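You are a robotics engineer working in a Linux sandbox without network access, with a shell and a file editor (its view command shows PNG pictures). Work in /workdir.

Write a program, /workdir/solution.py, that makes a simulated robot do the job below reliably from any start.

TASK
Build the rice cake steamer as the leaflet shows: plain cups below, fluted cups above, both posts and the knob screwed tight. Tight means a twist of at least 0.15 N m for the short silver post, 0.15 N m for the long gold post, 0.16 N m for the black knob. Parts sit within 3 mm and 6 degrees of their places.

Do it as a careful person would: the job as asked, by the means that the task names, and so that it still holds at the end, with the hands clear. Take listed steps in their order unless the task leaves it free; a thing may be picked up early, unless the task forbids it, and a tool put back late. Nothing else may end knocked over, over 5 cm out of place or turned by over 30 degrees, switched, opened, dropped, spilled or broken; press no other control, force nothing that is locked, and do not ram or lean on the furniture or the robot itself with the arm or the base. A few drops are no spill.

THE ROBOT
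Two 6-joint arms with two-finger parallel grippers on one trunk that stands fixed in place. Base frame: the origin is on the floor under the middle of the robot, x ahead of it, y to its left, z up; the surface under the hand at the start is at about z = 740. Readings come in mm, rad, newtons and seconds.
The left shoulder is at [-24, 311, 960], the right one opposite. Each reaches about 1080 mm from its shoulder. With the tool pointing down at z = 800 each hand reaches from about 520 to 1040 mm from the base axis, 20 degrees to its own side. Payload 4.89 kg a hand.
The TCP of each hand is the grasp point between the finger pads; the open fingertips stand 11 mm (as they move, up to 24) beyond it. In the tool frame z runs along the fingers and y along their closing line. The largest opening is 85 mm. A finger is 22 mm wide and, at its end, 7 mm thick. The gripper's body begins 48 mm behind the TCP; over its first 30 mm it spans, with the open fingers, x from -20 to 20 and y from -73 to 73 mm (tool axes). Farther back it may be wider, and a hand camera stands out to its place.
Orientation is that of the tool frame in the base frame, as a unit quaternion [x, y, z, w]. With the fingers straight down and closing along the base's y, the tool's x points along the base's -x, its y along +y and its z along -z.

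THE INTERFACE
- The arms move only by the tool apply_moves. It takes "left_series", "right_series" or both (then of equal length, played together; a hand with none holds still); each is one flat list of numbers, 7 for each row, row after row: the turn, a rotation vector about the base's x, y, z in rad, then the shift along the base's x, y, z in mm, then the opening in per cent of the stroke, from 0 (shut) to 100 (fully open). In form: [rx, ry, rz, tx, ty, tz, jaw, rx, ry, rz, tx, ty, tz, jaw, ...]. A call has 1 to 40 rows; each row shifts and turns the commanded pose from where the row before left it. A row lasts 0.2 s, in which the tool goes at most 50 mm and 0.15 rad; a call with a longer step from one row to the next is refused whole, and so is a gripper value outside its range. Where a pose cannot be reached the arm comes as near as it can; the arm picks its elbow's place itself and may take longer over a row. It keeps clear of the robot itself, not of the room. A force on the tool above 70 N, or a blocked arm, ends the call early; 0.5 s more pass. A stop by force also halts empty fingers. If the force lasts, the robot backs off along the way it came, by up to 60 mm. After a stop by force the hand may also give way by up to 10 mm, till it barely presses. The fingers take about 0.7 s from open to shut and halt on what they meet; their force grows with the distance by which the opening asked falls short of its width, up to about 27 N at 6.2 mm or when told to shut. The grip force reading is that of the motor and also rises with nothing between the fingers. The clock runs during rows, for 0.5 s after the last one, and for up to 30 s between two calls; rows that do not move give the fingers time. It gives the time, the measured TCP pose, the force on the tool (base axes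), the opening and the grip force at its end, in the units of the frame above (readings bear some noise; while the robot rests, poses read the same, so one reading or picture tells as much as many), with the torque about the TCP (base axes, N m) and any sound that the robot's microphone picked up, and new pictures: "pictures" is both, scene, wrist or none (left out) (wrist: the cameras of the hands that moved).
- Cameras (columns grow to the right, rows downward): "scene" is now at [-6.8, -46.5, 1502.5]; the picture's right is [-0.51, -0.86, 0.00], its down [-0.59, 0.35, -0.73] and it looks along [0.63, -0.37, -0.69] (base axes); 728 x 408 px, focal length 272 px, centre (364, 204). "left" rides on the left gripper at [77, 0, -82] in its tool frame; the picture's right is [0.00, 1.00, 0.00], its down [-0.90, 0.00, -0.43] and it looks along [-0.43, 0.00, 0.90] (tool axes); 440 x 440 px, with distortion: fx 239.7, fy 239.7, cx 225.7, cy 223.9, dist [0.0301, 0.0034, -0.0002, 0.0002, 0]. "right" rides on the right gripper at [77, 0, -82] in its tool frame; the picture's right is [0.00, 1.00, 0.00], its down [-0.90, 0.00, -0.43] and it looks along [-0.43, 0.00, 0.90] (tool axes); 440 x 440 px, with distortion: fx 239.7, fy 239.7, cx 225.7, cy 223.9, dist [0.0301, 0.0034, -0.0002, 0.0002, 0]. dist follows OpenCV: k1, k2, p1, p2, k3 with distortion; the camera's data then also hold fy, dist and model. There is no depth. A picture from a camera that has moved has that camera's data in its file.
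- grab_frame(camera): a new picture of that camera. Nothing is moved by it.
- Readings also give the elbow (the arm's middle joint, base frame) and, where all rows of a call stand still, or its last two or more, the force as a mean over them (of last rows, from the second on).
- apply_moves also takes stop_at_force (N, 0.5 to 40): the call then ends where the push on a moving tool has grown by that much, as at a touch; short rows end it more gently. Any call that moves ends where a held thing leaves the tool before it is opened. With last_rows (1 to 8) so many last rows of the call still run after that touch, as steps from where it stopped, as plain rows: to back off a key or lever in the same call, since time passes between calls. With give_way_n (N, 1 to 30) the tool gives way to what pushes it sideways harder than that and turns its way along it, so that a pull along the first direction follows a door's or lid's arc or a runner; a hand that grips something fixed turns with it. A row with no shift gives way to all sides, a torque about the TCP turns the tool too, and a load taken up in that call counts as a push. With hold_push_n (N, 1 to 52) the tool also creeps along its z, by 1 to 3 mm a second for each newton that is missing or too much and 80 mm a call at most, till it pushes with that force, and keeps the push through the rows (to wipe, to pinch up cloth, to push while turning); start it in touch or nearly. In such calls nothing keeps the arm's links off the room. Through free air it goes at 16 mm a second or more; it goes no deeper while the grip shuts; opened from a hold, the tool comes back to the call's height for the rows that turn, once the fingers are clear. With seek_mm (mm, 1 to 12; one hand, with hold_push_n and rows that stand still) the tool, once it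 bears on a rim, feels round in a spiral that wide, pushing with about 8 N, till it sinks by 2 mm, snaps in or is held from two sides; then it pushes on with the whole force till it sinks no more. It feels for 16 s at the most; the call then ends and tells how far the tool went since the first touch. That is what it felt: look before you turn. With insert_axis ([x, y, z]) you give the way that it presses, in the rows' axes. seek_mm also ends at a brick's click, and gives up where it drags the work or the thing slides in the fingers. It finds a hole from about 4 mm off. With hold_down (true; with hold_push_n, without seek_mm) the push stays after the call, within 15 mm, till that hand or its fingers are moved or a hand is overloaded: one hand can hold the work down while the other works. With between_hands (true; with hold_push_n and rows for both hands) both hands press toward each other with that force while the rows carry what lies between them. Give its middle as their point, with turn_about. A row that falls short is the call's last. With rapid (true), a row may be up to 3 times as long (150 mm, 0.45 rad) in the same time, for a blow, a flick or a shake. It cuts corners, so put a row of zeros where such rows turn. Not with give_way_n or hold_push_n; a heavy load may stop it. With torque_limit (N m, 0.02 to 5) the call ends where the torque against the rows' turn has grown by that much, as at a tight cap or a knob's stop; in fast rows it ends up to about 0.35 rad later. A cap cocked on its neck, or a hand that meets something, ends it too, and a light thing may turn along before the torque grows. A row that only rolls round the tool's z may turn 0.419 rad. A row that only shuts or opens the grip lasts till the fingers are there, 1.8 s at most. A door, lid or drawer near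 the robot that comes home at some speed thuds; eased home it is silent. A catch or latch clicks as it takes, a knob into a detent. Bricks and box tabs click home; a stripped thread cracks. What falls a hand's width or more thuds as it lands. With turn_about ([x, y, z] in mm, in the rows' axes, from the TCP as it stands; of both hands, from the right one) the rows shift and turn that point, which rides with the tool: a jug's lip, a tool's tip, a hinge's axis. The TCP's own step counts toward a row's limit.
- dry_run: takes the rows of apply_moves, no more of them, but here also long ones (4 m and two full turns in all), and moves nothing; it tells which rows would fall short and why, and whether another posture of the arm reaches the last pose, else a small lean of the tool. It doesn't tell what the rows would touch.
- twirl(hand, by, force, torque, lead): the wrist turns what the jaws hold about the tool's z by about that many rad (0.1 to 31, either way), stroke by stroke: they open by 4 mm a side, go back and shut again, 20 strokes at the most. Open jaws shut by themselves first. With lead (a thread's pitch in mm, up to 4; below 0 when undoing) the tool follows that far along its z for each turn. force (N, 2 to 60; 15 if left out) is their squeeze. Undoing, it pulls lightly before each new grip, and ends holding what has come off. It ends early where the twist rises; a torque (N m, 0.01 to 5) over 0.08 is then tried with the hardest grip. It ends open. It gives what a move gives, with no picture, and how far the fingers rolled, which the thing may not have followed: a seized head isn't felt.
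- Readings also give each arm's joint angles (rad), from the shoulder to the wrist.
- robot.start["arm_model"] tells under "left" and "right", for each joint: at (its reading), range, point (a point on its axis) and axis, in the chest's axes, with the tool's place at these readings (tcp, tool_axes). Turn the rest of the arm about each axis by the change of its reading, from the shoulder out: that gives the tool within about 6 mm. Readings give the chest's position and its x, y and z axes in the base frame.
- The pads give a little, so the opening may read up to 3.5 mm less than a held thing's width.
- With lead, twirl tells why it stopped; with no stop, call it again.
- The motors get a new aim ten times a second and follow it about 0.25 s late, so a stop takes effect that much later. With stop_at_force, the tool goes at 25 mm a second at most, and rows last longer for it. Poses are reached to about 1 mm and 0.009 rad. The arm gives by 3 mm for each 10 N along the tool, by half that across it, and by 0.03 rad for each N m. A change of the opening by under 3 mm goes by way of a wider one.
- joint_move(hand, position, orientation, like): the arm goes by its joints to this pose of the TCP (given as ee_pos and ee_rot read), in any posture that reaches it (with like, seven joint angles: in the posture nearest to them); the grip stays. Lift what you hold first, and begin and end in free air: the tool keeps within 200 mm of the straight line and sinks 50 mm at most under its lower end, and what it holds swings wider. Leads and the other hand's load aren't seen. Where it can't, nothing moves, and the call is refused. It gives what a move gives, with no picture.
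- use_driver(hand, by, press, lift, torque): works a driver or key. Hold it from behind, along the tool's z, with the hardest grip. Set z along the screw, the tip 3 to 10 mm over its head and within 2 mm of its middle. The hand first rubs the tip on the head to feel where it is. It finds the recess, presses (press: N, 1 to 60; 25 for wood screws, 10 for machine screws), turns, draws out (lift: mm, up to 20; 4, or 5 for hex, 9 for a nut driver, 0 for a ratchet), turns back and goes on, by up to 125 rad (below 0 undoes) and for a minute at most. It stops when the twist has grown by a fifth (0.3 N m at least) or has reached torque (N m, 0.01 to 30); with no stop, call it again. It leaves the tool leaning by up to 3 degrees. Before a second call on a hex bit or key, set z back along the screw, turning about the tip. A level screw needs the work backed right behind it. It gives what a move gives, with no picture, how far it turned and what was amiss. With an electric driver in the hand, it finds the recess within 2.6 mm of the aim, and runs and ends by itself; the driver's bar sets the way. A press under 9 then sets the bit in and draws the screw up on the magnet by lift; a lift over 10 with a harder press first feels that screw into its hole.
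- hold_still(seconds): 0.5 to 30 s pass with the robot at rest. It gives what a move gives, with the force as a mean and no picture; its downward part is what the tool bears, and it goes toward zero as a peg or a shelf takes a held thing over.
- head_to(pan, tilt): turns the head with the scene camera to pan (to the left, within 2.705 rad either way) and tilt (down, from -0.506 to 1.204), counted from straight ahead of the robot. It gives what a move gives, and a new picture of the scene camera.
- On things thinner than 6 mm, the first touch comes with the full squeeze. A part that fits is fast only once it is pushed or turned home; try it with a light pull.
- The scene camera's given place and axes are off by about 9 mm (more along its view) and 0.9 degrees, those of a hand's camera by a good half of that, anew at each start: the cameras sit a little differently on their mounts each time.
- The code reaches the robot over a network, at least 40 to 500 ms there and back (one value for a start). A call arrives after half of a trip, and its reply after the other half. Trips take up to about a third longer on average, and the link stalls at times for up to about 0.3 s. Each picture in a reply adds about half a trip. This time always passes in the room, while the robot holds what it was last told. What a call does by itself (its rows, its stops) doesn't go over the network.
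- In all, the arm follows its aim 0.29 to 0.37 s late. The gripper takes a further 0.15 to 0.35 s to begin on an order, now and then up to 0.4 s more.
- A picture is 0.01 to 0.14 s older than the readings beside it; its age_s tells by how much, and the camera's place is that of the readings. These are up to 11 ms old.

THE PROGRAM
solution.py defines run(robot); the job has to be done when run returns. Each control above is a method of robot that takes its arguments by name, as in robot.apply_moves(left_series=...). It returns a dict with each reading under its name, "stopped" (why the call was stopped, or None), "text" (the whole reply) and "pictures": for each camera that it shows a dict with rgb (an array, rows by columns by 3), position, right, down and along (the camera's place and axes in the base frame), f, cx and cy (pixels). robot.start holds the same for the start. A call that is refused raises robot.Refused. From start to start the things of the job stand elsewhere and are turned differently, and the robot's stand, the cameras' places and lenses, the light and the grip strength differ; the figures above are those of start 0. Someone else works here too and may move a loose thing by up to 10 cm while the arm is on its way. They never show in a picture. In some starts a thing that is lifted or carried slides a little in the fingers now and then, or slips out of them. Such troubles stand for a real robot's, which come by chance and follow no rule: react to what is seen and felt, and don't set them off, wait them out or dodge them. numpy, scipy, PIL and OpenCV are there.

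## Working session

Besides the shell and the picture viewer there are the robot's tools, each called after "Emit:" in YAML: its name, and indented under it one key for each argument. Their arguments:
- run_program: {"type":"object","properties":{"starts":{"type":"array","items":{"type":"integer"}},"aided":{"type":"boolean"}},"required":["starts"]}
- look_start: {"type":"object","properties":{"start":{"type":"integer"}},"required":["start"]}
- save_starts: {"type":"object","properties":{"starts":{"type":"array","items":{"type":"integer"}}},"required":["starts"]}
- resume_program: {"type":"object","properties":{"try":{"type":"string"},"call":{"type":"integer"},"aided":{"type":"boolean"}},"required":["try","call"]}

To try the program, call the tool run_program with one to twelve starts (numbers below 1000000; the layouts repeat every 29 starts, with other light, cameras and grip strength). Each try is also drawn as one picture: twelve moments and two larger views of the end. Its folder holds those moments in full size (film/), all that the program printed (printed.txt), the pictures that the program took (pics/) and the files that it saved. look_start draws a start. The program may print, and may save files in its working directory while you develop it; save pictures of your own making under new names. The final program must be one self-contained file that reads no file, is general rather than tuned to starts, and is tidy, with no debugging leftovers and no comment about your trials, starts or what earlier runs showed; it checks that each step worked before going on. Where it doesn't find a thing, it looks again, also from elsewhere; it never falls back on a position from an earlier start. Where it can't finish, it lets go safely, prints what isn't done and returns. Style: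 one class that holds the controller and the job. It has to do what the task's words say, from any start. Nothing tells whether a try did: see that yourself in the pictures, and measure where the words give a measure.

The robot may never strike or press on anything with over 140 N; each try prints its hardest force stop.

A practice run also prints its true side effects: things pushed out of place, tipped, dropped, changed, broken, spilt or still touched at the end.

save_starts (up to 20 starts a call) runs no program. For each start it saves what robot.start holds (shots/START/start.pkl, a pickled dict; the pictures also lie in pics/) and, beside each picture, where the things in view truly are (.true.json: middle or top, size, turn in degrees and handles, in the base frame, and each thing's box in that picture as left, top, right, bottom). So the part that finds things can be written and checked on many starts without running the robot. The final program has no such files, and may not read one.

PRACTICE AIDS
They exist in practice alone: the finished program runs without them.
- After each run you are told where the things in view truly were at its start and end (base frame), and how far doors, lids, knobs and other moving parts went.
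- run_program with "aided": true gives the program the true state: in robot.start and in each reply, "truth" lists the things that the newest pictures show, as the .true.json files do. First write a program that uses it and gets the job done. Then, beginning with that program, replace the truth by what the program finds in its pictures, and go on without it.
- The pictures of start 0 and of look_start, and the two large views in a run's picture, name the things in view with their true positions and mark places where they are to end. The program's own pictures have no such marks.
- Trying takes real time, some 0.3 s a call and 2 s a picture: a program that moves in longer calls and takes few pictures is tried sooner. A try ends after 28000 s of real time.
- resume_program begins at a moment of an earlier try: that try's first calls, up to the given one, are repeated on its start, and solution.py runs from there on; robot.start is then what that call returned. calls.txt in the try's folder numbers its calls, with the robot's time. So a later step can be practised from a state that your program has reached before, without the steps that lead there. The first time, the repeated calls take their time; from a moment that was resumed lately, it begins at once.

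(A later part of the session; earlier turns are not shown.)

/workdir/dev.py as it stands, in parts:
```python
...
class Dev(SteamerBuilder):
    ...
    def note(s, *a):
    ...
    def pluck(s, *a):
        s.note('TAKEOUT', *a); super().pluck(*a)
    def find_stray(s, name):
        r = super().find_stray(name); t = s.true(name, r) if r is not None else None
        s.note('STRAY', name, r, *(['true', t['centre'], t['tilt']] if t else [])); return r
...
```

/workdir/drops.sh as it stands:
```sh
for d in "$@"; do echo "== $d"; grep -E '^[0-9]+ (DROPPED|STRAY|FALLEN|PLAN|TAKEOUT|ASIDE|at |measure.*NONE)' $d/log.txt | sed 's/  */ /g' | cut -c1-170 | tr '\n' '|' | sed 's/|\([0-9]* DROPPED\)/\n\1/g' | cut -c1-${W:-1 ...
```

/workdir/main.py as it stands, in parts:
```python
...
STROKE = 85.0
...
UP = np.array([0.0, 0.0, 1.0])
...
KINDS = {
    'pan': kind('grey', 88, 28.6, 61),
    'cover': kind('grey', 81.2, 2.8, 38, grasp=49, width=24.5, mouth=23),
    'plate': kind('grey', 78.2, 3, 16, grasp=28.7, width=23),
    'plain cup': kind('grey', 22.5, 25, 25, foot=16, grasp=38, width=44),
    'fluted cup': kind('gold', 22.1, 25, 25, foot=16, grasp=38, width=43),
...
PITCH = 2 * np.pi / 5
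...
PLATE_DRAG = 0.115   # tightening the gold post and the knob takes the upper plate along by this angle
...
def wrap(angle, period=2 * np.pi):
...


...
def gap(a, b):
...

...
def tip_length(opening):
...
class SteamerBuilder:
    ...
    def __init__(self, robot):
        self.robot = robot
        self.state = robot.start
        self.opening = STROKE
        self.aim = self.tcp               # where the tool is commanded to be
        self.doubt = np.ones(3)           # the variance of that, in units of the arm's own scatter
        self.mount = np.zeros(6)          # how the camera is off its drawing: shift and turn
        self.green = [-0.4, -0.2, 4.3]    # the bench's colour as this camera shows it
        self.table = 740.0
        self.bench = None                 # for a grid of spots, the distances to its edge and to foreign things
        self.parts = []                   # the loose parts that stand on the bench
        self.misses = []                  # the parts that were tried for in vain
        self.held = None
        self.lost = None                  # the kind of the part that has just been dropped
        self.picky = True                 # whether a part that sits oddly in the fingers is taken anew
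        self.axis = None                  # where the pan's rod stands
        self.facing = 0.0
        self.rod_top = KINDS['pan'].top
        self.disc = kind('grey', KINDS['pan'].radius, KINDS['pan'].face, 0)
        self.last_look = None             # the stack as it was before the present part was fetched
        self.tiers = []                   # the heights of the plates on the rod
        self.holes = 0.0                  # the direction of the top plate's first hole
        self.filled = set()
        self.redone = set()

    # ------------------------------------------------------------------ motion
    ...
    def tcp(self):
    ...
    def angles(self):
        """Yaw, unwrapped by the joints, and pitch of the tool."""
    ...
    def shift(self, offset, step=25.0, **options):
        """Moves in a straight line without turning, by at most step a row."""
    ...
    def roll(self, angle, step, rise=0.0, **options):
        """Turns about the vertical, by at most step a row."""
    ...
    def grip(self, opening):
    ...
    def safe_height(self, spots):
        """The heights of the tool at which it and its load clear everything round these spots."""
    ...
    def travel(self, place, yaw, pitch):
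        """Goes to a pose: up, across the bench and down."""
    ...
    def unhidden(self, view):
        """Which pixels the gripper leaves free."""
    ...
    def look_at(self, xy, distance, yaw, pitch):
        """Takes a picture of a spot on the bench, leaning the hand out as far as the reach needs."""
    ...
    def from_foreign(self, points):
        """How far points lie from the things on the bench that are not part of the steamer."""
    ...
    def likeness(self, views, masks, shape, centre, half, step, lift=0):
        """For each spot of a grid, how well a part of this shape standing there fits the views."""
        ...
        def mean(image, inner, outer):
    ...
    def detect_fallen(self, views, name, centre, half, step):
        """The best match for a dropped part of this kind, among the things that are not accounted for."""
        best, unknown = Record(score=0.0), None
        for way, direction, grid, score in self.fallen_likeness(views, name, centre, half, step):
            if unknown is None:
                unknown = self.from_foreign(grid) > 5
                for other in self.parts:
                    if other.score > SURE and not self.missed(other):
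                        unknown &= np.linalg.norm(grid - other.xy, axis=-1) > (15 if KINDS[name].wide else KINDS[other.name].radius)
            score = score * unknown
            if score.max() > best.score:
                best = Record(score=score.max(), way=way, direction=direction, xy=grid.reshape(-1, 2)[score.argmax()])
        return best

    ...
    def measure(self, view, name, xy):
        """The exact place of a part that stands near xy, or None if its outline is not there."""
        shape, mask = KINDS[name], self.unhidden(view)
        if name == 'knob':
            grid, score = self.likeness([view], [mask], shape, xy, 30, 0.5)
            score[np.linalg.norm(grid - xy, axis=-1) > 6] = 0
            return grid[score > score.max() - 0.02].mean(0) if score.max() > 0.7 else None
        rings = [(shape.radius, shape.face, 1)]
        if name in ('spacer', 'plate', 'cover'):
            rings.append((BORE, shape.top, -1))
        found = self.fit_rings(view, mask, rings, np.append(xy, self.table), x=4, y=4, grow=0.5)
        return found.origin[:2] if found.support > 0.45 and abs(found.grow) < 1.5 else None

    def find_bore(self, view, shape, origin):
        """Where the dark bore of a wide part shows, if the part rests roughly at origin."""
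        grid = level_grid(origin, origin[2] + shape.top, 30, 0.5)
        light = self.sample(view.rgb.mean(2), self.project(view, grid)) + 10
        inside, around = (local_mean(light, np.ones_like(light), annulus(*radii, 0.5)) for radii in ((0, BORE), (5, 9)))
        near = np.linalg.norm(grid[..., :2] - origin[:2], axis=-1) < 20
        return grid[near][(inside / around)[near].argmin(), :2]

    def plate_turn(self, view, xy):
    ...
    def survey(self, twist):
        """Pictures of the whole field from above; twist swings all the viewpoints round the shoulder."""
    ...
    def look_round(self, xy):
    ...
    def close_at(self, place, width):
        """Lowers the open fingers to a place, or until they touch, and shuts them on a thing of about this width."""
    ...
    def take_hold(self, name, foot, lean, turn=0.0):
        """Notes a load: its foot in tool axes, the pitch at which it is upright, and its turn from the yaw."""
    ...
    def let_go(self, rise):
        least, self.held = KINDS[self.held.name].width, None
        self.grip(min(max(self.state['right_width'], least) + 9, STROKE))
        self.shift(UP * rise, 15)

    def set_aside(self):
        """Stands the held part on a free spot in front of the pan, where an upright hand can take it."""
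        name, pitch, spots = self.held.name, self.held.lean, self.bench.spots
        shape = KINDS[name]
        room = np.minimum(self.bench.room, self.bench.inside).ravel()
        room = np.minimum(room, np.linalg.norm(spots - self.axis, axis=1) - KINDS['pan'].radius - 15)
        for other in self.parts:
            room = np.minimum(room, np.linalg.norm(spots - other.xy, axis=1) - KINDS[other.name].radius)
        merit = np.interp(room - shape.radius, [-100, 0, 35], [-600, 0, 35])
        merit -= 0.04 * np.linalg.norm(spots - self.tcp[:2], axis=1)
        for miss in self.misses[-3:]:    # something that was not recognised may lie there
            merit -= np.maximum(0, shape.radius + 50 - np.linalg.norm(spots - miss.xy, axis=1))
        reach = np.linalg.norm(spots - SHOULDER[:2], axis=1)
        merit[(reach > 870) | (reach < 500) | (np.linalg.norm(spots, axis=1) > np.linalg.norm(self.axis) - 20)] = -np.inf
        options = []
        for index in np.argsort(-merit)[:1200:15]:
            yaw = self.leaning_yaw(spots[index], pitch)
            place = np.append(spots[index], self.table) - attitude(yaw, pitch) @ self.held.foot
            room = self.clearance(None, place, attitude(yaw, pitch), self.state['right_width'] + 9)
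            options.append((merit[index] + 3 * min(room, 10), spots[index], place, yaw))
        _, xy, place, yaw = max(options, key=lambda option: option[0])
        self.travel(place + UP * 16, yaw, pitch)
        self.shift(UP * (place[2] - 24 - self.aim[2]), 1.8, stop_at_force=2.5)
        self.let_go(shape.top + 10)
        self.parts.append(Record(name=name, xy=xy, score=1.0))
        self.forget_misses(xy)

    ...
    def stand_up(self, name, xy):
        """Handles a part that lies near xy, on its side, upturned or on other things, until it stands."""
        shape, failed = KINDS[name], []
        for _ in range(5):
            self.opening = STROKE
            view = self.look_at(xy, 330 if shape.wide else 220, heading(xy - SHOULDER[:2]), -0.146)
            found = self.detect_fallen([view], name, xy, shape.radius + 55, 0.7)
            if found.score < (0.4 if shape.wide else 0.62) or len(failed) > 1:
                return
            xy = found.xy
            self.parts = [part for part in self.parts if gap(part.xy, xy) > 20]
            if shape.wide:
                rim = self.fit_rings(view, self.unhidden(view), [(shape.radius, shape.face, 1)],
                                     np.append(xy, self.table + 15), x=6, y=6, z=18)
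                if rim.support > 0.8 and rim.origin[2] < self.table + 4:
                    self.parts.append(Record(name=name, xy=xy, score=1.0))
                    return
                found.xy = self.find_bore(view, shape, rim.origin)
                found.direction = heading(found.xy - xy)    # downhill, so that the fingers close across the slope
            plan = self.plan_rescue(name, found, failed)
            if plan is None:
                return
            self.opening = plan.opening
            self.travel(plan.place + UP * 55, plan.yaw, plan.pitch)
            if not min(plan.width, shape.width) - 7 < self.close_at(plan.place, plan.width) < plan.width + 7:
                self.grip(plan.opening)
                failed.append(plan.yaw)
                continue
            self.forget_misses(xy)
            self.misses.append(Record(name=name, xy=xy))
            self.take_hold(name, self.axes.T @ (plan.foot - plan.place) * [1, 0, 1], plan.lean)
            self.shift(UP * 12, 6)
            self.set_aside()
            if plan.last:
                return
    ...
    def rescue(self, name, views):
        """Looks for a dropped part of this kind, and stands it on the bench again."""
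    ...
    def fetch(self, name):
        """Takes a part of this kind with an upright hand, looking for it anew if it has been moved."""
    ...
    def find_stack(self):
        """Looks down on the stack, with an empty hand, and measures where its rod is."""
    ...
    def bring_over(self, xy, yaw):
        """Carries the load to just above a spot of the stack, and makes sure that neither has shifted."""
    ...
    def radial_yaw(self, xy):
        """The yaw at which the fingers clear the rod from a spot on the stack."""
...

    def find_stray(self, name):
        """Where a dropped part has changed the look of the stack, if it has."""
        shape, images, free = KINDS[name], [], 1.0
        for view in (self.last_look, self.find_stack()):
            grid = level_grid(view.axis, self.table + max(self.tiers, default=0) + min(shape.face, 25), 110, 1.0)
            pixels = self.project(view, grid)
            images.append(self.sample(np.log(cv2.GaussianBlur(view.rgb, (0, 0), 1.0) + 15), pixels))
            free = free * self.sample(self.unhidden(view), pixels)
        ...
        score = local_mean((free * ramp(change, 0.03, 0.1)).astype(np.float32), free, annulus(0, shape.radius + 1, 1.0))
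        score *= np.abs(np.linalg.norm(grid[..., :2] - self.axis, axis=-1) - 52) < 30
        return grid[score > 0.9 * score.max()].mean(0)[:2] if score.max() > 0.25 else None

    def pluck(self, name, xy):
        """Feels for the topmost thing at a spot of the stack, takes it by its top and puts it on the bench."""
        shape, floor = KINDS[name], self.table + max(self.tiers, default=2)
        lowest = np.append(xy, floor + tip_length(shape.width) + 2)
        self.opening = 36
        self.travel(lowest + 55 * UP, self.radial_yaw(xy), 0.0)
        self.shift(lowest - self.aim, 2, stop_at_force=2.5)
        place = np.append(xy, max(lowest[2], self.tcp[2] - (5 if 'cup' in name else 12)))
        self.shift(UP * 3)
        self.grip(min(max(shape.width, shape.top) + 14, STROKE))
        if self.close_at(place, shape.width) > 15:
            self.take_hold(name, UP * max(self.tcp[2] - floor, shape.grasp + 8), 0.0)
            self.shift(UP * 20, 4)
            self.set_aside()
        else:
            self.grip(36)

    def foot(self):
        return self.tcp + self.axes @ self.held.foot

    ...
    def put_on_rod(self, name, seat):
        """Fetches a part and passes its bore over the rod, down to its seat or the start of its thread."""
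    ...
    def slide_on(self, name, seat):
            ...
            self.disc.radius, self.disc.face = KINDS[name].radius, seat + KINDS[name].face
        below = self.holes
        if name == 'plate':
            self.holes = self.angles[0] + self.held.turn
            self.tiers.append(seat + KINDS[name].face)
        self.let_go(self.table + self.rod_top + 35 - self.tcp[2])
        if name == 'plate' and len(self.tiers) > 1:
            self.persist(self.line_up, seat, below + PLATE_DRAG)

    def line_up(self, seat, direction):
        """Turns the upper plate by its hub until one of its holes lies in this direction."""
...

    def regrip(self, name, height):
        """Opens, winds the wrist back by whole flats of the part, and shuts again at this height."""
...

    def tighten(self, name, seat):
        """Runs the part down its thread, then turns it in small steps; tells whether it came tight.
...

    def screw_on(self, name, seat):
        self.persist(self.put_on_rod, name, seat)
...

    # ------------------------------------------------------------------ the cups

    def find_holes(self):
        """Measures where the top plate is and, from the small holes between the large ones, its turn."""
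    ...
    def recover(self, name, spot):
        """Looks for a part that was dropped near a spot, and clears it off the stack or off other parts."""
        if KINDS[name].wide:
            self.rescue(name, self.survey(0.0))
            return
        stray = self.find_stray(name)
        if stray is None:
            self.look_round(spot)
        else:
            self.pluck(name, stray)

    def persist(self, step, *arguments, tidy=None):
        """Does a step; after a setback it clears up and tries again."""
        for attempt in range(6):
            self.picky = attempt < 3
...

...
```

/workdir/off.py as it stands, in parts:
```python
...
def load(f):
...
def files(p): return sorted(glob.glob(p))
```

View /workdir/k.png

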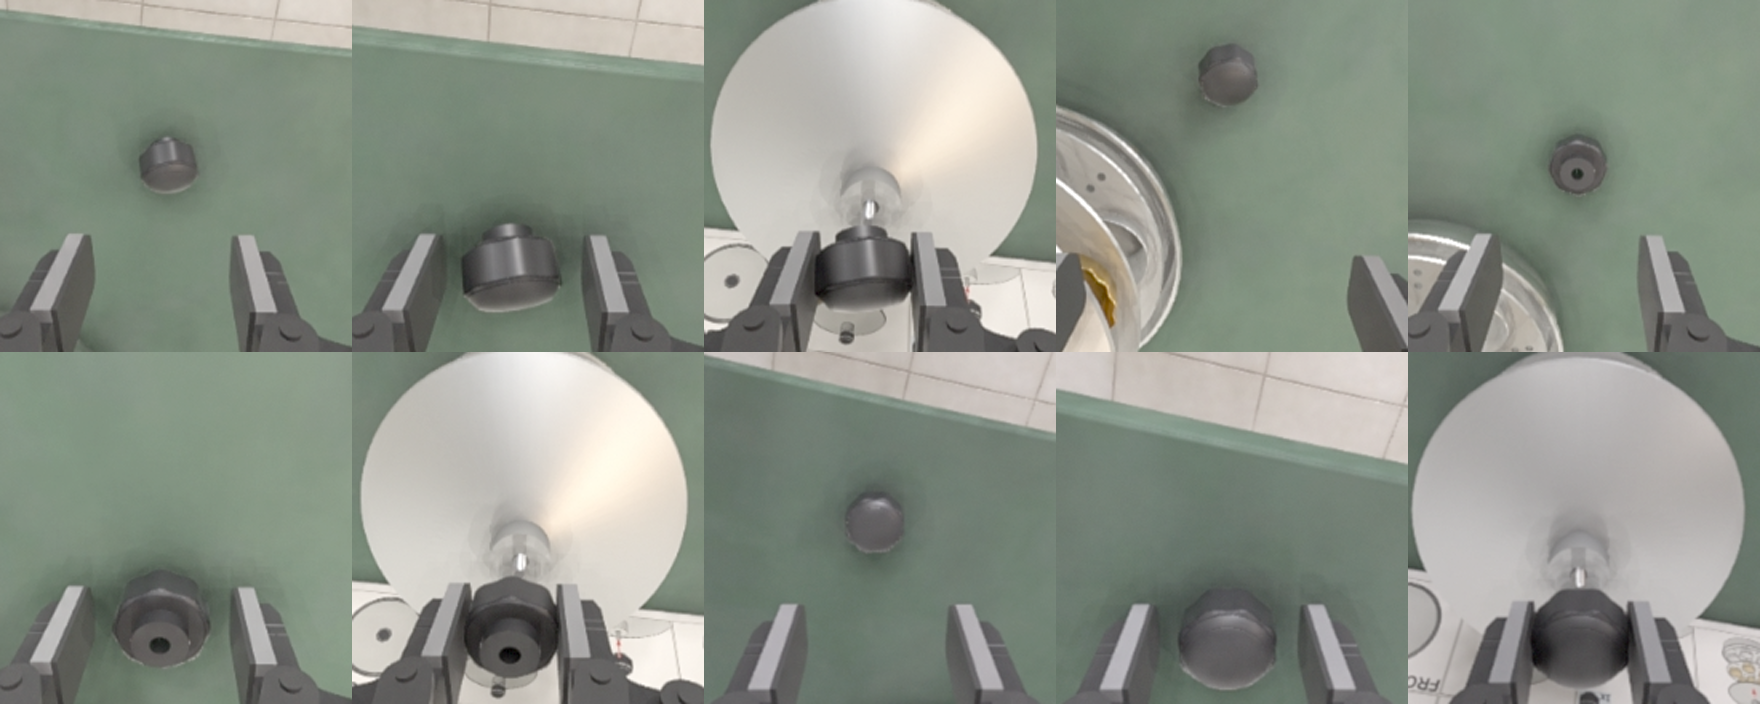

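```bash
cd /workdir && cp main.py main_v4.py && python - <<'E'
import re
s=open('main.py').read()
def rep(a,b):
    global s
    assert s.count(a)==1,(s.count(a),a)
    s=s.replace(a,b)

# knob: an upturned one shows its bore
rep("""            return grid[score > score.max() - 0.02].mean(0) if score.max() > 0.7 else None
""","""            xy = grid[score > score.max() - 0.02].mean(0)
            upturned = self.find_bore(view, shape, np.append(xy, self.table), 5).light < 0.65
            return xy if score.max() > 0.7 and not upturned else None
""")
rep('''    def find_bore(self, view, shape, origin):
        """Where the dark bore of a wide part shows, if the part rests roughly at origin."""
''','''    def find_bore(self, view, shape, origin, reach):
        """The spot on top of a part near origin that looks most like a bore, and its relative brightness."""
''')
rep("""        near = np.linalg.norm(grid[..., :2] - origin[:2], axis=-1) < 20
        return grid[near][(inside / around)[near].argmin(), :2]
""","""        near = np.linalg.norm(grid[..., :2] - origin[:2], axis=-1) < reach
        ratio = (inside / around)[near]
        return Record(xy=grid[near][ratio.argmin(), :2], light=ratio.min())
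""")
rep("found.xy = self.find_bore(view, shape, rim.origin)\n","found.xy = self.find_bore(view, shape, rim.origin, 20).xy\n")

# let go
rep("""        least, self.held = KINDS[self.held.name].width, None
        self.grip(min(max(self.state['right_width'], least) + 9, STROKE))
        self.shift(UP * rise, 15)
""","""        \"\"\"Opens the fingers just enough to be free, and lifts them.\"\"\"
        self.held = None
        self.grip(min(self.state['right_width'] + 10, STROKE))
        self.shift(UP * rise, 15)
""")
rep("self.state['right_width'] + 9)\n            options","self.state['right_width'] + 10)\n            options")

# stand up
rep("""        for _ in range(5):
            self.opening = STROKE
            view = self.look_at(xy, 330""","""        for _ in range(7):
            self.opening = STROKE
            view = self.look_at(xy, 330""")
rep("""            xy = found.xy
            self.parts = [part for part in self.parts if gap(part.xy, xy) > 20]
""","""            aslant, xy = gap(found.xy, xy) > 30, found.xy
            if aslant:
                continue
            self.parts = [part for part in self.parts if gap(part.xy, xy) > 20]
""")
rep("""            self.travel(plan.place + UP * 55, plan.yaw, plan.pitch)
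""","""            self.travel(np.append(plan.place[:2], self.safe_height([plan.place])), plan.yaw, plan.pitch)
""")
rep("""                self.grip(plan.opening)
                failed.append(plan.yaw)
""","""                self.let_go(45)
                failed.append(plan.yaw)
""")
rep("""        best, unknown = Record(score=0.0), None
""","""        best, unknown, wide = Record(score=0.0), None, KINDS[name].wide
""")
rep("""                unknown = self.from_foreign(grid) > 5
""","""                unknown = self.from_foreign(grid) > (30 if wide else 5)
""")
rep("""                        unknown &= np.linalg.norm(grid - other.xy, axis=-1) > (15 if KINDS[name].wide else KINDS[other.name].radius)
""","""                        unknown &= np.linalg.norm(grid - other.xy, axis=-1) > KINDS[other.name].radius / (2 if wide else 1)
""")

# stray and pluck
rep('''    def find_stray(self, name):
        """Where a dropped part has changed the look of the stack, if it has."""''','''    def find_stray(self, name, earlier):
        """Where a dropped part has changed the look of the stack since an earlier view, if it has."""''')
rep("for view in (self.last_look, self.find_stack()):","for view in (earlier, self.find_stack()):")
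rep("axis=-1) - 52) < 30","axis=-1) - 49) < 27")
a=s.index("    def pluck(self"); b=s.index("    def foot(self)")
s=s[:a]+'''    def pluck(self, name, xy):
        """Takes what lies at a spot of the stack and puts it on the bench; tells whether there was anything."""
        shape, floor = KINDS[name], self.table + max(self.tiers, default=2)
        place = np.append(xy, floor + tip_length(shape.width) + 3)
        self.opening = min(max(shape.width, shape.top) + 18, STROKE)
        self.travel(place + 50 * UP, self.radial_yaw(xy), 0.0)
        if self.close_at(place, shape.width) < 15:
            self.let_go(50)
            return False
        self.take_hold(name, UP * max(self.tcp[2] - floor, shape.grasp + 8), 0.0)
        self.shift(UP * 20, 4)
        self.set_aside()
        return True

'''+s[b:]
a=s.index("        if KINDS[name].wide:\n            self.rescue(name, self.survey(0.0))"); b=s.index("    def persist(self")
s=s[:a]+'''        if KINDS[name].wide:
            self.stand_up(name, spot)
            return
        earlier = self.last_look
        for _ in range(3):
            stray = self.find_stray(name, earlier)
            if stray is None:
                self.look_round(spot)
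            if stray is None or self.pluck(name, stray):
                return

'''+s[b:]

# lining up
rep("""        self.find_stack()
        self.fetch(name)
        self.bring_over(self.axis, self.facing)
""","""        if name == 'gold post':    # it will clamp the upper plate
            self.line_up()
        else:
            self.find_stack()
        self.fetch(name)
        self.bring_over(self.axis, self.facing)
""")
rep("""        below = self.holes
        if name == 'plate':
            self.holes = self.angles[0] + self.held.turn
""","""        if name == 'plate':
            self.holes_below, self.holes = self.holes, self.angles[0] + self.held.turn
""")
rep("""        if name == 'plate' and len(self.tiers) > 1:
            self.persist(self.line_up, seat, below + PLATE_DRAG)
""","")
a=s.index("    def line_up(self"); b=s.index("    def regrip(self")
s=s[:a]+'''    def line_up(self):
        """Turns the upper plate by its hub, so that its holes will end up above those of the lower one."""
        shape = KINDS['plate']
        self.find_holes()
        for _ in range(3):
            turn = wrap(self.holes_below + PLATE_DRAG - self.holes, PITCH)
            if abs(turn) < 0.04:
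                return
            place = np.append(self.axis, self.table + self.tiers[-1] - shape.face + shape.grasp + 4)
            self.opening = shape.width + 12
            self.travel(place + 30 * UP, self.facing, 0.0)
            self.close_at(place, shape.width)
            self.roll(turn, 0.05)
            self.holes += turn
            self.let_go(30)
            self.find_holes()

'''+s[b:]
rep("""        self.filled = set()
        self.redone = set()
""","""        self.holes_below = 0.0            # and that of the plate under it
        self.filled = set()
        self.redone = set()
""")

# screwing on
a=s.index("    def screw_on(self"); b=s.index("    # ------------------------------------------------------------------ the cups")
s=s[:a]+'''    def run_down(self, name, seat):
        """Puts a part on the rod and screws it down; tells whether it came tight."""
        self.put_on_rod(name, seat)
        load, self.held = self.held, None    # the fingers open between the strokes
        if self.tighten(name, seat):
            return True
        if self.shift(UP * 15, 2, stop_at_force=5):    # a part on its thread resists a light pull
            return self.tighten(name, seat)
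        self.held = load
        raise RuntimeError(f'the {name} has missed its thread')

    def screw_on(self, name, seat):
        tight = self.persist(self.run_down, name, seat)
        self.rod_top = seat + KINDS[name].top
        self.let_go(self.table + self.rod_top + 35 - self.tcp[2])
        if not tight:
            raise RuntimeError(f'the {name} does not come tight')

'''+s[b:]
open('main.py','w').write(s)
d=open('dev.py').read()
d=d.replace("s.note('TAKEOUT', *a); super().pluck(*a)","s.note('TAKEOUT', *a); r = super().pluck(*a); s.note('TAKEOUT', r); return r")
d=d.replace("def find_stray(s, name):\n        r = super().find_stray(name);","def find_stray(s, name, e):\n        r = super().find_stray(name, e);")
open('dev.py','w').write(d)
E
python - <<'E'
from off import *
import re
for run in files('runs/02[3-6]_start*'):
    out=[]
    for l in open(run+'/log.txt'):
        w=l.split()
        if len(w)>2 and w[1]=='measure' and w[2]=='knob':
            f=f'{run}/v{int(w[0]):04d}_pick.pkl'
            b,v=load(f); xy=np.array(re.search(r'\[(.*?)\]',l)[1].split(),float)
            r=b.measure(v,'knob',xy)
            grid, score = b.likeness([v], [b.unhidden(v)], KINDS['knob'], xy, 30, 0.5)
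            score[np.linalg.norm(grid - xy, axis=-1) > 6] = 0
            c=grid[score > score.max() - 0.02].mean(0)
            out.append((round(float(b.find_bore(v,KINDS['knob'],np.append(c,b.table),5).light),2), r is not None))
    if out: print(run[5:],out)
E
```

```text
023_start14 [(0.94, True), (0.9, True)]
023_start15 [(0.94, True), (0.89, True)]
023_start16 [(0.89, True), (0.86, True)]
023_start17 [(0.92, True), (0.87, True)]
023_start18 [(0.93, True), (0.97, True), (0.94, True), (0.86, True)]
023_start22 [(0.91, True), (0.87, True)]
023_start23 [(0.93, True), (0.9, True)]
023_start24 [(0.94, True), (0.91, True)]
023_start25 [(0.94, True), (0.88, True)]
024_start21 [(0.92, True), (0.88, True)]
024_start27 [(0.93, True), (0.85, True)]
025_start2 [(0.95, True), (0.86, True)]
026_start11 [(0.88, True), (0.75, True), (0.83, False), (0.51, False), (0.47, False)]
026_start26 [(0.9, True), (0.9, True)]
026_start28 [(0.9, True), (0.86, True)]
```

```bash
cd /workdir && cat main.py dev.py exp5.py > solution.py && python -c "import solution"
```

```text
(no output)
```

Emit:
run_program:
  starts: [2,11,4,13,26,9]
  aided: true

```text
start 2: the program ran to its end; ended at 2153 s after 890 calls; force stops 0; side effects: none; picture: runs/027_start2/film.png
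truly, at the start (base frame, mm): steamer water pan middle [767.0, -534.0, 770.0], turned -135.0 degrees; red spacer middle [825.0, -368.0, 752.0], turned -131.0 degrees; five-hole plate middle [933.0, -417.0, 748.0], turned -135.0 degrees; plain silver cup middle [575.0, -432.0, 753.0], turned -99.0 degrees; plain silver cup middle [655.0, -403.0, 753.0], turned -58.0 degrees; plain silver cup middle [485.0, -649.0, 753.0], turned 39.0 degrees; plain silver cup middle [565.0, -852.0, 753.0], turned 171.0 degrees; plain silver cup middle [546.0, -569.0, 753.0], turned 126.0 degrees; five-hole plate middle [884.0, -226.0, 748.0], turned -110.0 degrees; fluted gold cup middle [617.0, -491.0, 753.0], turned 142.0 degrees; fluted gold cup middle [427.0, -725.0, 753.0], turned 75.0 degrees; fluted gold cup middle [484.0, -501.0, 753.0], turned 135.0 degrees; fluted gold cup middle [446.0, -590.0, 753.0], turned -123.0 degrees; fluted gold cup middle [326.0, -671.0, 753.0], turned 84.0 degrees; cone drip cover middle [626.0, -704.0, 759.0], turned 135.0 degrees; short silver post middle [783.0, -340.0, 771.0], turned 15.0 degrees
truly, at the end (base frame, mm): steamer water pan middle [769.0, -534.0, 770.0], turned -135.0 degrees; five-hole plate middle [933.0, -417.0, 748.0], turned -135.0 degrees; plain silver cup middle [575.0, -432.0, 753.0], turned -99.0 degrees; plain silver cup middle [655.0, -403.0, 753.0], turned -58.0 degrees; plain silver cup middle [565.0, -852.0, 753.0], turned 171.0 degrees; plain silver cup middle [546.0, -569.0, 753.0], turned 126.0 degrees; five-hole plate middle [770.0, -535.0, 780.0], turned -107.0 degrees; fluted gold cup middle [617.0, -491.0, 753.0], turned 142.0 degrees; fluted gold cup middle [427.0, -725.0, 753.0], turned 75.0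 degrees; fluted gold cup middle [484.0, -501.0, 753.0], turned 135.0 degrees; fluted gold cup middle [326.0, -671.0, 753.0], turned 84.0 degrees; cone drip cover middle [626.0, -704.0, 759.0], turned 135.0 degrees; short silver post middle [872.0, -190.0, 751.0], turned -76.0 degrees; long gold post middle [613.0, -344.0, 776.0], turned -132.0 degrees; black knob middle [704.0, -332.0, 752.0], turned -122.0 degrees; leaflet middle [927.0, -698.0, 873.0], turned -135.0 degrees
Setback: the spacer slipped out of the fingers.
Setback: the silver post slipped out of the fingers.
Setback: the silver post slipped out of the fingers.
Setback: the silver post slipped out of the fingers.
Setback: the silver post slipped out of the fingers.
Setback: the silver post slipped out of the fingers.
Setback: the silver post slipped out of the fingers.
Given up: the setbacks do not end. Not done: silver post, plain cup, plate, gold post, fluted cup, cover, knob.

start 11: the program ran to its end; ended at 1241 s after 668 calls; force stops 0; side effects: none; picture: runs/027_start11/film.png
truly, at the start (base frame, mm): steamer water pan middle [680.0, -557.0, 770.0], turned -135.0 degrees; red spacer middle [556.0, -353.0, 752.0], turned 82.0 degrees; five-hole plate middle [863.0, -375.0, 748.0], turned -133.0 degrees; plain silver cup middle [507.0, -411.0, 753.0], turned 15.0 degrees; plain silver cup middle [442.0, -482.0, 753.0], turned 147.0 degrees; plain silver cup middle [402.0, -543.0, 753.0], turned 161.0 degrees; plain silver cup middle [466.0, -848.0, 753.0], turned 173.0 degrees; plain silver cup middle [283.0, -635.0, 753.0], turned -48.0 degrees; five-hole plate middle [724.0, -233.0, 748.0], turned 126.0 degrees; fluted gold cup middle [580.0, -464.0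, 753.0], turned -24.0 degrees; fluted gold cup middle [520.0, -507.0, 753.0], turned 147.0 degrees; fluted gold cup middle [438.0, -620.0, 753.0], turned 143.0 degrees; fluted gold cup middle [390.0, -669.0, 753.0], turned -59.0 degrees; fluted gold cup middle [352.0, -751.0, 753.0], turned 134.0 degrees; cone drip cover middle [537.0, -719.0, 759.0], turned -49.0 degrees; short silver post middle [663.0, -384.0, 771.0], turned 30.0 degrees
truly, at the end (base frame, mm): steamer water pan middle [688.0, -561.0, 770.0], turned -138.0 degrees; red spacer middle [688.0, -561.0, 760.0], turned -142.0 degrees; five-hole plate middle [688.0, -561.0, 830.0], turned -168.0 degrees; plain silver cup middle [643.0, -588.0, 773.0], turned 92.0 degrees; plain silver cup middle [707.0, -512.0, 775.0], turned 85.0 degrees; plain silver cup middle [647.0, -527.0, 775.0], turned -55.0 degrees; five-hole plate middle [687.0, -560.0, 780.0], turned 122.0 degrees; fluted gold cup middle [649.0, -527.0, 824.0], turned 133.0 degrees; cone drip cover middle [688.0, -561.0, 879.0], turned -63.0 degrees; short silver post middle [688.0, -561.0, 819.0], turned 10.0 degrees; long gold post middle [688.0, -561.0, 874.0], turned -97.0 degrees; black knob middle [688.0, -561.0, 910.0], turned 26.0 degrees; leaflet middle [865.0, -684.0, 873.0], turned -135.0 degrees
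Setback: the spacer slipped out of the fingers.
Setback: the spacer slipped out of the fingers.
Setback: the plain cup slipped out of the fingers.
Setback: the fluted cup slipped out of the fingers.
Setback: the fluted cup has shifted in the fingers.
Setback: the cover slipped out of the fingers.
The steamer is built.

start 4: the program ran to its end; ended at 1891 s after 804 calls; force stops 0; side effects: none; picture: runs/027_start4/film.png
truly, at the start (base frame, mm): steamer water pan middle [770.0, -497.0, 770.0], turned -134.0 degrees; red spacer middle [922.0, -260.0, 752.0], turned -63.0 degrees; five-hole plate middle [1053.0, -313.0, 748.0], turned 132.0 degrees; plain silver cup middle [615.0, -388.0, 753.0], turned 84.0 degrees; plain silver cup middle [512.0, -422.0, 753.0], turned -7.0 degrees; plain silver cup middle [741.0, -263.0, 753.0], turned 161.0 degrees; plain silver cup middle [436.0, -506.0, 753.0], turned -164.0 degrees; plain silver cup middle [391.0, -570.0, 753.0], turned -160.0 degrees; five-hole plate middle [854.0, -105.0, 748.0], turned 146.0 degrees; fluted gold cup middle [708.0, -345.0, 753.0], turned -153.0 degrees; fluted gold cup middle [595.0, -468.0, 753.0], turned 138.0 degrees; fluted gold cup middle [315.0, -630.0, 753.0], turned -101.0 degrees; fluted gold cup middle [509.0, -539.0, 753.0], turned -38.0 degrees; fluted gold cup middle [409.0, -671.0, 753.0], turned -71.0 degrees; cone drip cover middle [614.0, -640.0, 759.0], turned 140.0 degrees; short silver post middle [953.0, -366.0, 771.0], turned 137.0 degrees
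truly, at the end (base frame, mm): steamer water pan middle [777.0, -505.0, 770.0], turned -136.0 degrees; red spacer middle [777.0, -506.0, 760.0], turned -115.0 degrees; five-hole plate middle [777.0, -506.0, 830.0], turned 143.0 degrees; plain silver cup middle [746.0, -547.0, 773.0], turned 173.0 degrees; plain silver cup middle [778.0, -454.0, 775.0], turned 104.0 degrees; plain silver cup middle [728.0, -489.0, 773.0], turned -78.0 degrees; five-hole plate middle [778.0, -506.0, 780.0], turned 143.0 degrees; fluted gold cup middle [746.0, -547.0, 825.0], turned -57.0 degrees; fluted gold cup middle [778.0, -454.0, 825.0], turned 81.0 degrees; fluted gold cup middle [728.0, -489.0, 823.0], turned 131.0 degrees; cone drip cover middle [777.0, -506.0, 879.0], turned 130.0 degrees; black knob middle [777.0, -505.0, 910.0], turned -154.0 degrees; leaflet middle [928.0, -623.0, 873.0], turned -135.0 degrees
Setback: the spacer slipped out of the fingers.
Setback: the spacer slipped out of the fingers.
Setback: the plain cup slipped out of the fingers.
Setback: the plate slipped out of the fingers.
Setback: the gold post slipped out of the fingers.
Setback: the gold post slipped out of the fingers.
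Setback: the pan has been moved.
Setback: the fluted cup slipped out of the fingers.
Setback: the cover slipped out of the fingers.
The steamer is built.

start 13: the program ran to its end; ended at 864 s after 481 calls; force stops 0; side effects: none; picture: runs/027_start13/film.png
truly, at the start (base frame, mm): steamer water pan middle [728.0, -498.0, 770.0], turned -131.0 degrees; red spacer middle [721.0, -304.0, 752.0], turned -89.0 degrees; five-hole plate middle [898.0, -382.0, 748.0], turned -135.0 degrees; plain silver cup middle [536.0, -379.0, 753.0], turned -178.0 degrees; plain silver cup middle [493.0, -447.0, 753.0], turned -104.0 degrees; plain silver cup middle [429.0, -493.0, 753.0], turned 163.0 degrees; plain silver cup middle [342.0, -591.0, 753.0], turned -29.0 degrees; plain silver cup middle [367.0, -671.0, 753.0], turned -54.0 degrees; five-hole plate middle [849.0, -191.0, 748.0], turned -110.0 degrees; fluted gold cup middle [581.0, -460.0, 753.0], turned -137.0 degrees; fluted gold cup middle [493.0, -560.0, 753.0], turned 169.0 degrees; fluted gold cup middle [439.0, -776.0, 753.0], turned -159.0 degrees; fluted gold cup middle [298.0, -702.0, 753.0], turned 140.0 degrees; fluted gold cup middle [430.0, -607.0, 753.0], turned -134.0 degrees; cone drip cover middle [595.0, -650.0, 759.0], turned 135.0 degrees; short silver post middle [660.0, -396.0, 771.0], turned -140.0 degrees
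truly, at the end (base frame, mm): steamer water pan middle [731.0, -498.0, 770.0], turned -134.0 degrees; red spacer middle [732.0, -498.0, 760.0], turned -92.0 degrees; five-hole plate middle [732.0, -498.0, 830.0], turned 180.0 degrees; plain silver cup middle [682.0, -514.0, 774.0], turned -125.0 degrees; plain silver cup middle [701.0, -456.0, 775.0], turned -40.0 degrees; five-hole plate middle [732.0, -497.0, 780.0], turned -107.0 degrees; fluted gold cup middle [682.0, -513.0, 825.0], turned 123.0 degrees; fluted gold cup middle [701.0, -455.0, 824.0], turned -178.0 degrees; cone drip cover middle [732.0, -498.0, 879.0], turned 120.0 degrees; short silver post middle [731.0, -498.0, 819.0], turned -154.0 degrees; long gold post middle [731.0, -498.0, 874.0], turned -119.0 degrees; black knob middle [731.0, -498.0, 910.0], turned 66.0 degrees; leaflet middle [892.0, -659.0, 873.0], turned -135.0 degrees
Setback: the plain cup slipped out of the fingers.
Setback: the fluted cup slipped out of the fingers.
Setback: the cover slipped out of the fingers.
The steamer is built.

start 26: the program ran to its end; ended at 1131 s after 547 calls; force stops 0; side effects: none; picture: runs/027_start26/film.png
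truly, at the start (base frame, mm): steamer water pan middle [782.0, -468.0, 770.0], turned -138.0 degrees; red spacer middle [701.0, -197.0, 752.0], turned 64.0 degrees; five-hole plate middle [939.0, -324.0, 748.0], turned -140.0 degrees; plain silver cup middle [569.0, -355.0, 753.0], turned 137.0 degrees; plain silver cup middle [497.0, -503.0, 753.0], turned -40.0 degrees; plain silver cup middle [632.0, -282.0, 753.0], turned 23.0 degrees; plain silver cup middle [395.0, -548.0, 753.0], turned 53.0 degrees; plain silver cup middle [474.0, -579.0, 753.0], turned -39.0 degrees; five-hole plate middle [852.0, -151.0, 748.0], turned -137.0 degrees; fluted gold cup middle [642.0, -396.0, 753.0], turned 68.0 degrees; fluted gold cup middle [579.0, -466.0, 753.0], turned 118.0 degrees; fluted gold cup middle [714.0, -329.0, 753.0], turned 48.0 degrees; fluted gold cup middle [431.0, -670.0, 753.0], turned -72.0 degrees; fluted gold cup middle [337.0, -617.0, 753.0], turned -156.0 degrees; cone drip cover middle [619.0, -654.0, 759.0], turned 136.0 degrees; short silver post middle [517.0, -436.0, 771.0], turned 152.0 degrees
truly, at the end (base frame, mm): steamer water pan middle [785.0, -466.0, 770.0], turned -139.0 degrees; red spacer middle [785.0, -465.0, 760.0], turned 164.0 degrees; five-hole plate middle [786.0, -466.0, 830.0], turned -144.0 degrees; plain silver cup middle [753.0, -507.0, 775.0], turned -134.0 degrees; plain silver cup middle [786.0, -413.0, 774.0], turned -36.0 degrees; plain silver cup middle [736.0, -448.0, 774.0], turned -76.0 degrees; five-hole plate middle [785.0, -465.0, 780.0], turned -145.0 degrees; fluted gold cup middle [755.0, -508.0, 823.0], turned 174.0 degrees; fluted gold cup middle [785.0, -414.0, 823.0], turned -60.0 degrees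; fluted gold cup middle [736.0, -450.0, 823.0], turned -78.0 degrees; cone drip cover middle [786.0, -466.0, 879.0], turned 35.0 degrees; black knob middle [785.0, -466.0, 910.0], turned 74.0 degrees; leaflet middle [928.0, -623.0, 873.0], turned -135.0 degrees
Setback: the spacer slipped out of the fingers.
Setback: the plain cup slipped out of the fingers.
Setback: the fluted cup slipped out of the fingers.
Setback: the fluted cup slipped out of the fingers.
Setback: the cover slipped out of the fingers.
The steamer is built.

start 9: the program ran to its end; ended at 601 s after 265 calls; force stops 0; side effects: none; picture: runs/027_start9/film.png
truly, at the start (base frame, mm): steamer water pan middle [750.0, -502.0, 770.0], turned -134.0 degrees; red spacer middle [1016.0, -309.0, 752.0], turned -64.0 degrees; five-hole plate middle [891.0, -374.0, 748.0], turned -138.0 degrees; plain silver cup middle [565.0, -382.0, 753.0], turned -102.0 degrees; plain silver cup middle [466.0, -430.0, 753.0], turned 149.0 degrees; plain silver cup middle [464.0, -592.0, 753.0], turned 131.0 degrees; plain silver cup middle [424.0, -521.0, 753.0], turned -46.0 degrees; plain silver cup middle [404.0, -655.0, 753.0], turned 170.0 degrees; five-hole plate middle [820.0, -180.0, 748.0], turned 127.0 degrees; fluted gold cup middle [613.0, -447.0, 753.0], turned 134.0 degrees; fluted gold cup middle [623.0, -297.0, 753.0], turned -28.0 degrees; fluted gold cup middle [497.0, -724.0, 753.0], turned -88.0 degrees; fluted gold cup middle [538.0, -538.0, 753.0], turned -45.0 degrees; fluted gold cup middle [332.0, -736.0, 753.0], turned -151.0 degrees; cone drip cover middle [607.0, -647.0, 759.0], turned -136.0 degrees; short silver post middle [656.0, -362.0, 771.0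], turned 120.0 degrees
truly, at the end (base frame, mm): steamer water pan middle [750.0, -502.0, 770.0], turned -134.0 degrees; red spacer middle [774.0, -296.0, 752.0], turned -127.0 degrees; five-hole plate middle [891.0, -374.0, 748.0], turned -138.0 degrees; plain silver cup middle [564.0, -383.0, 753.0], turned -103.0 degrees; plain silver cup middle [466.0, -430.0, 753.0], turned 149.0 degrees; plain silver cup middle [404.0, -655.0, 753.0], turned 170.0 degrees; five-hole plate middle [820.0, -180.0, 748.0], turned 127.0 degrees; fluted gold cup middle [613.0, -447.0, 753.0], turned 134.0 degrees; fluted gold cup middle [623.0, -297.0, 753.0], turned -28.0 degrees; fluted gold cup middle [538.0, -538.0, 753.0], turned -45.0 degrees; fluted gold cup middle [332.0, -736.0, 753.0], turned -151.0 degrees; cone drip cover middle [607.0, -647.0, 759.0], turned -136.0 degrees; short silver post middle [656.0, -362.0, 771.0], turned 120.0 degrees; long gold post middle [732.0, -327.0, 776.0], turned 159.0 degrees; black knob middle [519.0, -467.0, 752.0], turned -25.0 degrees; leaflet middle [892.0, -659.0, 873.0], turned -135.0 degrees
Setback: the spacer slipped out of the fingers.
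Setback: the spacer slipped out of the fingers.
Setback: the spacer slipped out of the fingers.
Setback: the spacer slipped out of the fingers.
Setback: a move fell short.
Setback: a move fell short.
Given up: the setbacks do not end. Not done: spacer, plate, silver post, plain cup, plate, gold post, fluted cup, cover, knob.
The hand is not clear: a move fell short.
Traceback (most recent call last):
  File "solution.py", line 1418, in run
    try: d.build(); d.find_stack()
                    ~~~~~~~~~~~~^^
  File "solution.py", line 1000, in find_stack
    self.travel(place, self.facing, 0.0)
    ~~~~~~~~~~~^^^^^^^^^^^^^^^^^^^^^^^^^
  File "solution.py", line 333, in travel
    self.move(*up, *over, (place, yaw, pitch), across=len(up))
    ~~~~~~~~~^^^^^^^^^^^^^^^^^^^^^^^^^^^^^^^^^^^^^^^^^^^^^^^^^
  File "solution.py", line 297, in move
    raise RuntimeError('a move fell short')
RuntimeError: a move fell short
```

```bash
cd /workdir && W=900 bash drops.sh runs/027_start9 | tail -3; grep -n "WITHDRAW" runs/027_start9/log.txt | tail -6; tail -42 runs/027_start9/log.txt | cut -c1-330 | sed 's/ Tz=[-0-9.]*//; s/ g=[-0-9.]*//'
```

```text
158 DROPPED spacer row 8/18 at [ 734. -445. 846.] R 59.16 filled 0 now [(693, -466, 753, 90, 'R', 67)]|163 STRAY spacer [ 697.3 -471.4] true [693.0, -466.0, 753.0] 90|163 TAKEOUT spacer [ 697.3 -471.4]|167 ASIDE spacer 0.00|171 at [ 700. -264.]|171 TAKEOUT True|175 measure spacer [ 700. -264.] NONE [691.0, -267.0, 749.0]|179 measure spacer [ 686. -264.] NONE [691.0, -267.0, 749.0]|193 FALLEN spacer lying 0.60 288.00 [ 690. -268.] true [691.0, -267.0, 749.0] 90|195 FALLEN spacer lying 0.83 285.60 [ 691.5 -268.6] true [691.0, -267.0, 749.0] 90|195 PLAN 1.84 0.61 13.61|199 ASIDE spacer -0.96|204 at [ 612. -352.]
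214 DROPPED spacer row 6/16 at [ 697. -443. 846.] R 79.38 filled 0 now [(661, -390, 749, 90, 'R', 142)]|219 STRAY spacer None|227 measure spacer [ 660.3 -387.4] NONE [661.0, -390.0, 749.0]|241 FALLEN spacer lying 0.58 228.00 [ 660. -392.] true [661.0, -390.0, 749.0] 90|243 FALLEN spacer lying 0.81 37.80 [ 662.9 -389.1] true [661.0, -390.0, 749.0] 90|243 PLAN -1.17 0.00 6.79|247 ASIDE spacer 0.00|251 at [ 600. -512.]|253 FALLEN spacer lying 0.85 79.80 [ 600.1 -509.8] true [600.0, -511.0, 749.0] 90|253 PLAN -1.75 0.61 11.14|257 ASIDE spacer -0.96|260 ASIDE spacer -0.96|263 ASIDE spacer -0.96|

45:47 WITHDRAW
106:103 WITHDRAW
167:159 WITHDRAW
228:215 WITHDRAW
270:258 WITHDRAW
274:261 WITHDRAW
  #226 t=498.0 move<travel rows=18  p=[660.2, -391.4, 857.7] F=[-0.6, 1.0, -0.9] w=35.4 q7=1.215 
227 fit measure 0.31 d 2.50 grow 0.38
227 measure spacer [ 660.3 -387.4] NONE [661.0, -390.0, 749.0]
  #228 t=502.9 move<travel rows=19  p=[712.2, -383.6, 1011.3] F=[0.3, -0.1, -0.5] w=85.3 q7=-0.201 
  #230 t=507.1 move<travel rows=16  p=[432.5, -730.9, 1047.4] F=[-0.2, 1.1, -0.4] w=85.3 q7=-0.25 
  #232 t=510.5 move<travel rows=13  p=[574.3, -418.4, 1048.4] F=[-0.1, 0.2, -0.8] w=85.3 q7=-0.239 
  #234 t=514.7 move<travel rows=17  p=[687.3, -859.2, 1047.9] F=[-0.2, 0.0, 0.1] w=85.3 q7=-0.169 
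  #236 t=518.1 move<travel rows=13  p=[823.0, -526.8, 1049.6] F=[0.7, 0.7, -0.4] w=85.3 q7=-0.164 
  #238 t=521.7 move<travel rows=14  p=[778.1, -156.8, 1046.6] F=[-0.5, 0.6, 0.5] w=85.3 q7=-0.169 
  #240 t=523.8 move<travel rows=7  p=[914.4, -267.5, 1048.0] F=[-1.1, -0.4, 0.2] w=85.3 q7=-0.154 
241 FALLEN spacer lying 0.58 228.00 [ 660. -392.] true [661.0, -390.0, 749.0] 90
  #242 t=534.6 move<travel rows=11  p=[722.7, -386.4, 869.5] F=[-0.2, -0.3, 0.2] w=85.3 q7=-0.188 
243 FALLEN spacer lying 0.81 37.80 [ 662.9 -389.1] true [661.0, -390.0, 749.0] 90
243 PLAN -1.17 0.00 6.79
  #244 t=540.4 move<travel rows=16  p=[660.7, -388.3, 853.3] F=[-0.3, -0.6, -0.4] w=44.9 q7=0.995 
  #245 t=546.8 shift<close_at rows=29 {'stop_at_force': 4} p=[662.1, -388.4, 772.1] F=[0.1, -0.1, 0.0] w=44.9 q7=0.995 
  #246 t=548.3 grip<close_at rows=1  p=[662.1, -388.4, 772.2] F=[-0.4, 0.2, -0.5] w=24.4 q7=0.995 
  #247 t=549.5 shift<stand_up rows=3  p=[662.9, -388.8, 783.9] F=[-0.1, -0.9, 0.0] w=24.4 q7=0.995 
247 ASIDE spacer 0.00
  #248 t=554.0 move<travel rows=18  p=[599.7, -510.6, 787.5] F=[0.7, 0.6, -0.1] w=24.4 q7=-0.241 
  #249 t=556.9 shift<set_aside rows=24 {'stop_at_force': 2.5} p=[599.2, -511.3, 772.4] F=[0.0, -0.8, 1.4] w=24.4 q7=-0.243 ["stopped in row 11 (right hand): the force on the tool changed by as much as was asked; the commanded pose now lies on the row's li"]
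  #250 t=558.1 grip<let_go rows=1  p=[599.2, -511.3, 772.4] F=[0.7, -0.1, -0.7] w=34.4 q7=-0.243 
  #251 t=559.6 shift<let_go rows=4  p=[599.4, -511.2, 806.0] F=[0.0, -0.6, 0.5] w=34.4 q7=-0.243 
251 at [ 600. -512.]
  #252 t=561.5 move<travel rows=6  p=[664.5, -520.7, 866.1] F=[-0.6, 0.2, -0.6] w=84.9 q7=-0.201 
253 FALLEN spacer lying 0.85 79.80 [ 600.1 -509.8] true [600.0, -511.0, 749.0] 90
253 PLAN -1.75 0.61 11.14
  #254 t=568.5 move<travel rows=22  p=[602.4, -495.8, 854.4] F=[-0.4, 0.1, -0.4] w=36.7 q7=1.621 
  #255 t=575.1 shift<close_at rows=30 {'stop_at_force': 4} p=[603.5, -496.6, 767.9] F=[0.7, 0.2, -0.6] w=36.7 q7=1.62 
  #256 t=576.6 grip<close_at rows=1  p=[603.5, -496.6, 768.0] F=[-0.6, 0.3, 0.0] w=18.8 q7=1.62 
  #257 t=577.8 shift<stand_up rows=3  p=[602.8, -496.0, 779.9] F=[1.0, 1.2, 0.7] w=18.8 q7=1.621 
257 ASIDE spacer -0.96
  #258 t=584.5 move<travel rows=29  p=[759.6, -300.6, 804.8] F=[2.1, 1.3, 53.8] w=18.3 q7=2.726 
258 WITHDRAW
  #260 t=586.9 shift<withdraw rows=8  p=[761.7, -302.6, 835.7] F=[1.1, -0.7, 0.5] w=18.3 q7=2.761 
260 ASIDE spacer -0.96
  #261 t=589.5 move<travel rows=8  p=[768.3, -321.6, 804.2] F=[1.8, 2.3, 52.4] w=18.3 q7=2.752 
261 WITHDRAW
  #263 t=591.8 shift<withdraw rows=8  p=[766.3, -322.5, 837.1] F=[0.3, -1.2, -0.7] w=18.3 q7=2.761 
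263 ASIDE spacer -0.96
  #264 t=594.2 move<travel rows=8  p=[758.7, -303.3, 805.9] F=[-2.5, -3.0, 55.9] w=18.3 q7=2.724 
  #265 t=601.1 move<travel rows=31  p=[785.0, -527.5, 914.7] F=[-0.2, 0.6, -0.2] w=85.2 q7=0.297 
```

```bash
cd /workdir && W=1100 bash drops.sh runs/027_start2 | sed -n 3,6p; python verify.py runs/027_start{11,4,13,26}
```

```text
89 DROPPED silver post row 6/16 at [ 773. -469. 849.] R 64.87 filled 0 now [(762, -510, 787, 78, 'R', 24)]|94 STRAY silver post [ 767.9 -516.2] true [762.0, -510.0, 787.0] 78|94 TAKEOUT silver post [ 767.9 -516.2]|98 ASIDE silver post 0.00|102 at [ 800. -388.]|102 TAKEOUT True|106 measure silver post [ 800. -388.] NONE [792.0, -391.0, 751.0]|120 FALLEN silver post lying 0.59 348.00 [ 778. -388.] true [792.0, -391.0, 751.0] 90|122 FALLEN silver post lying 0.79 344.40 [ 777.8 -387.5] true [792.0, -391.0, 751.0] 90|122 PLAN -0.27 0.00 7.91|126 ASIDE silver post 0.00|130 at [ 792. -328.]|132 FALLEN silver post lying 0.81 8.40 [ 793.9 -328.9] true [809.0, -327.0, 751.0] 90|132 PLAN 0.15 0.00 7.88|136 ASIDE silver post 0.00|140 at [ 816. -272.]|142 FALLEN silver post lying 0.81 12.60 [ 815.1 -270.1] true [830.0, -267.0, 751.0] 90|142 PLAN 0.22 0.00 7.88|146 ASIDE silver post 0.00|150 at [ 856. -316.]|152 FALLEN silver post lying 0.84 8.40 [ 858.6 -317.6] true [873.0, -315.0, 751.0] 90|152 PLAN 0.15 0.00 7.88|156 ASIDE silver post 0.00|160 at [ 876. -256.]|162 FALLEN silver post lying 0.84 

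027_start11 10 cups off<= 1.0 dz -2.0 0.0 tilt<= 1.0 pan(770,0)spac(760,180)plat(780,0)silv(819,0)plat(830,0)gold(874,0)cove(879,0)knob(910,0)
027_start4 10 cups off<= 1.1 dz -2.0 0.0 tilt<= 2.0 pan(770,0)spac(760,0)plat(780,0)silv(819,0)plat(830,0)gold(874,0)cove(879,0)knob(910,0)
027_start13 10 cups off<= 1.2 dz -2.0 0.0 tilt<= 2.0 pan(770,0)spac(760,0)plat(780,0)silv(819,0)plat(830,0)gold(874,0)cove(879,0)knob(910,0)
027_start26 10 cups off<= 1.2 dz -2.0 0.0 tilt<= 4.0 pan(770,0)spac(760,0)plat(780,0)silv(819,0)plat(830,0)gold(874,0)cove(879,0)knob(910,0)
```

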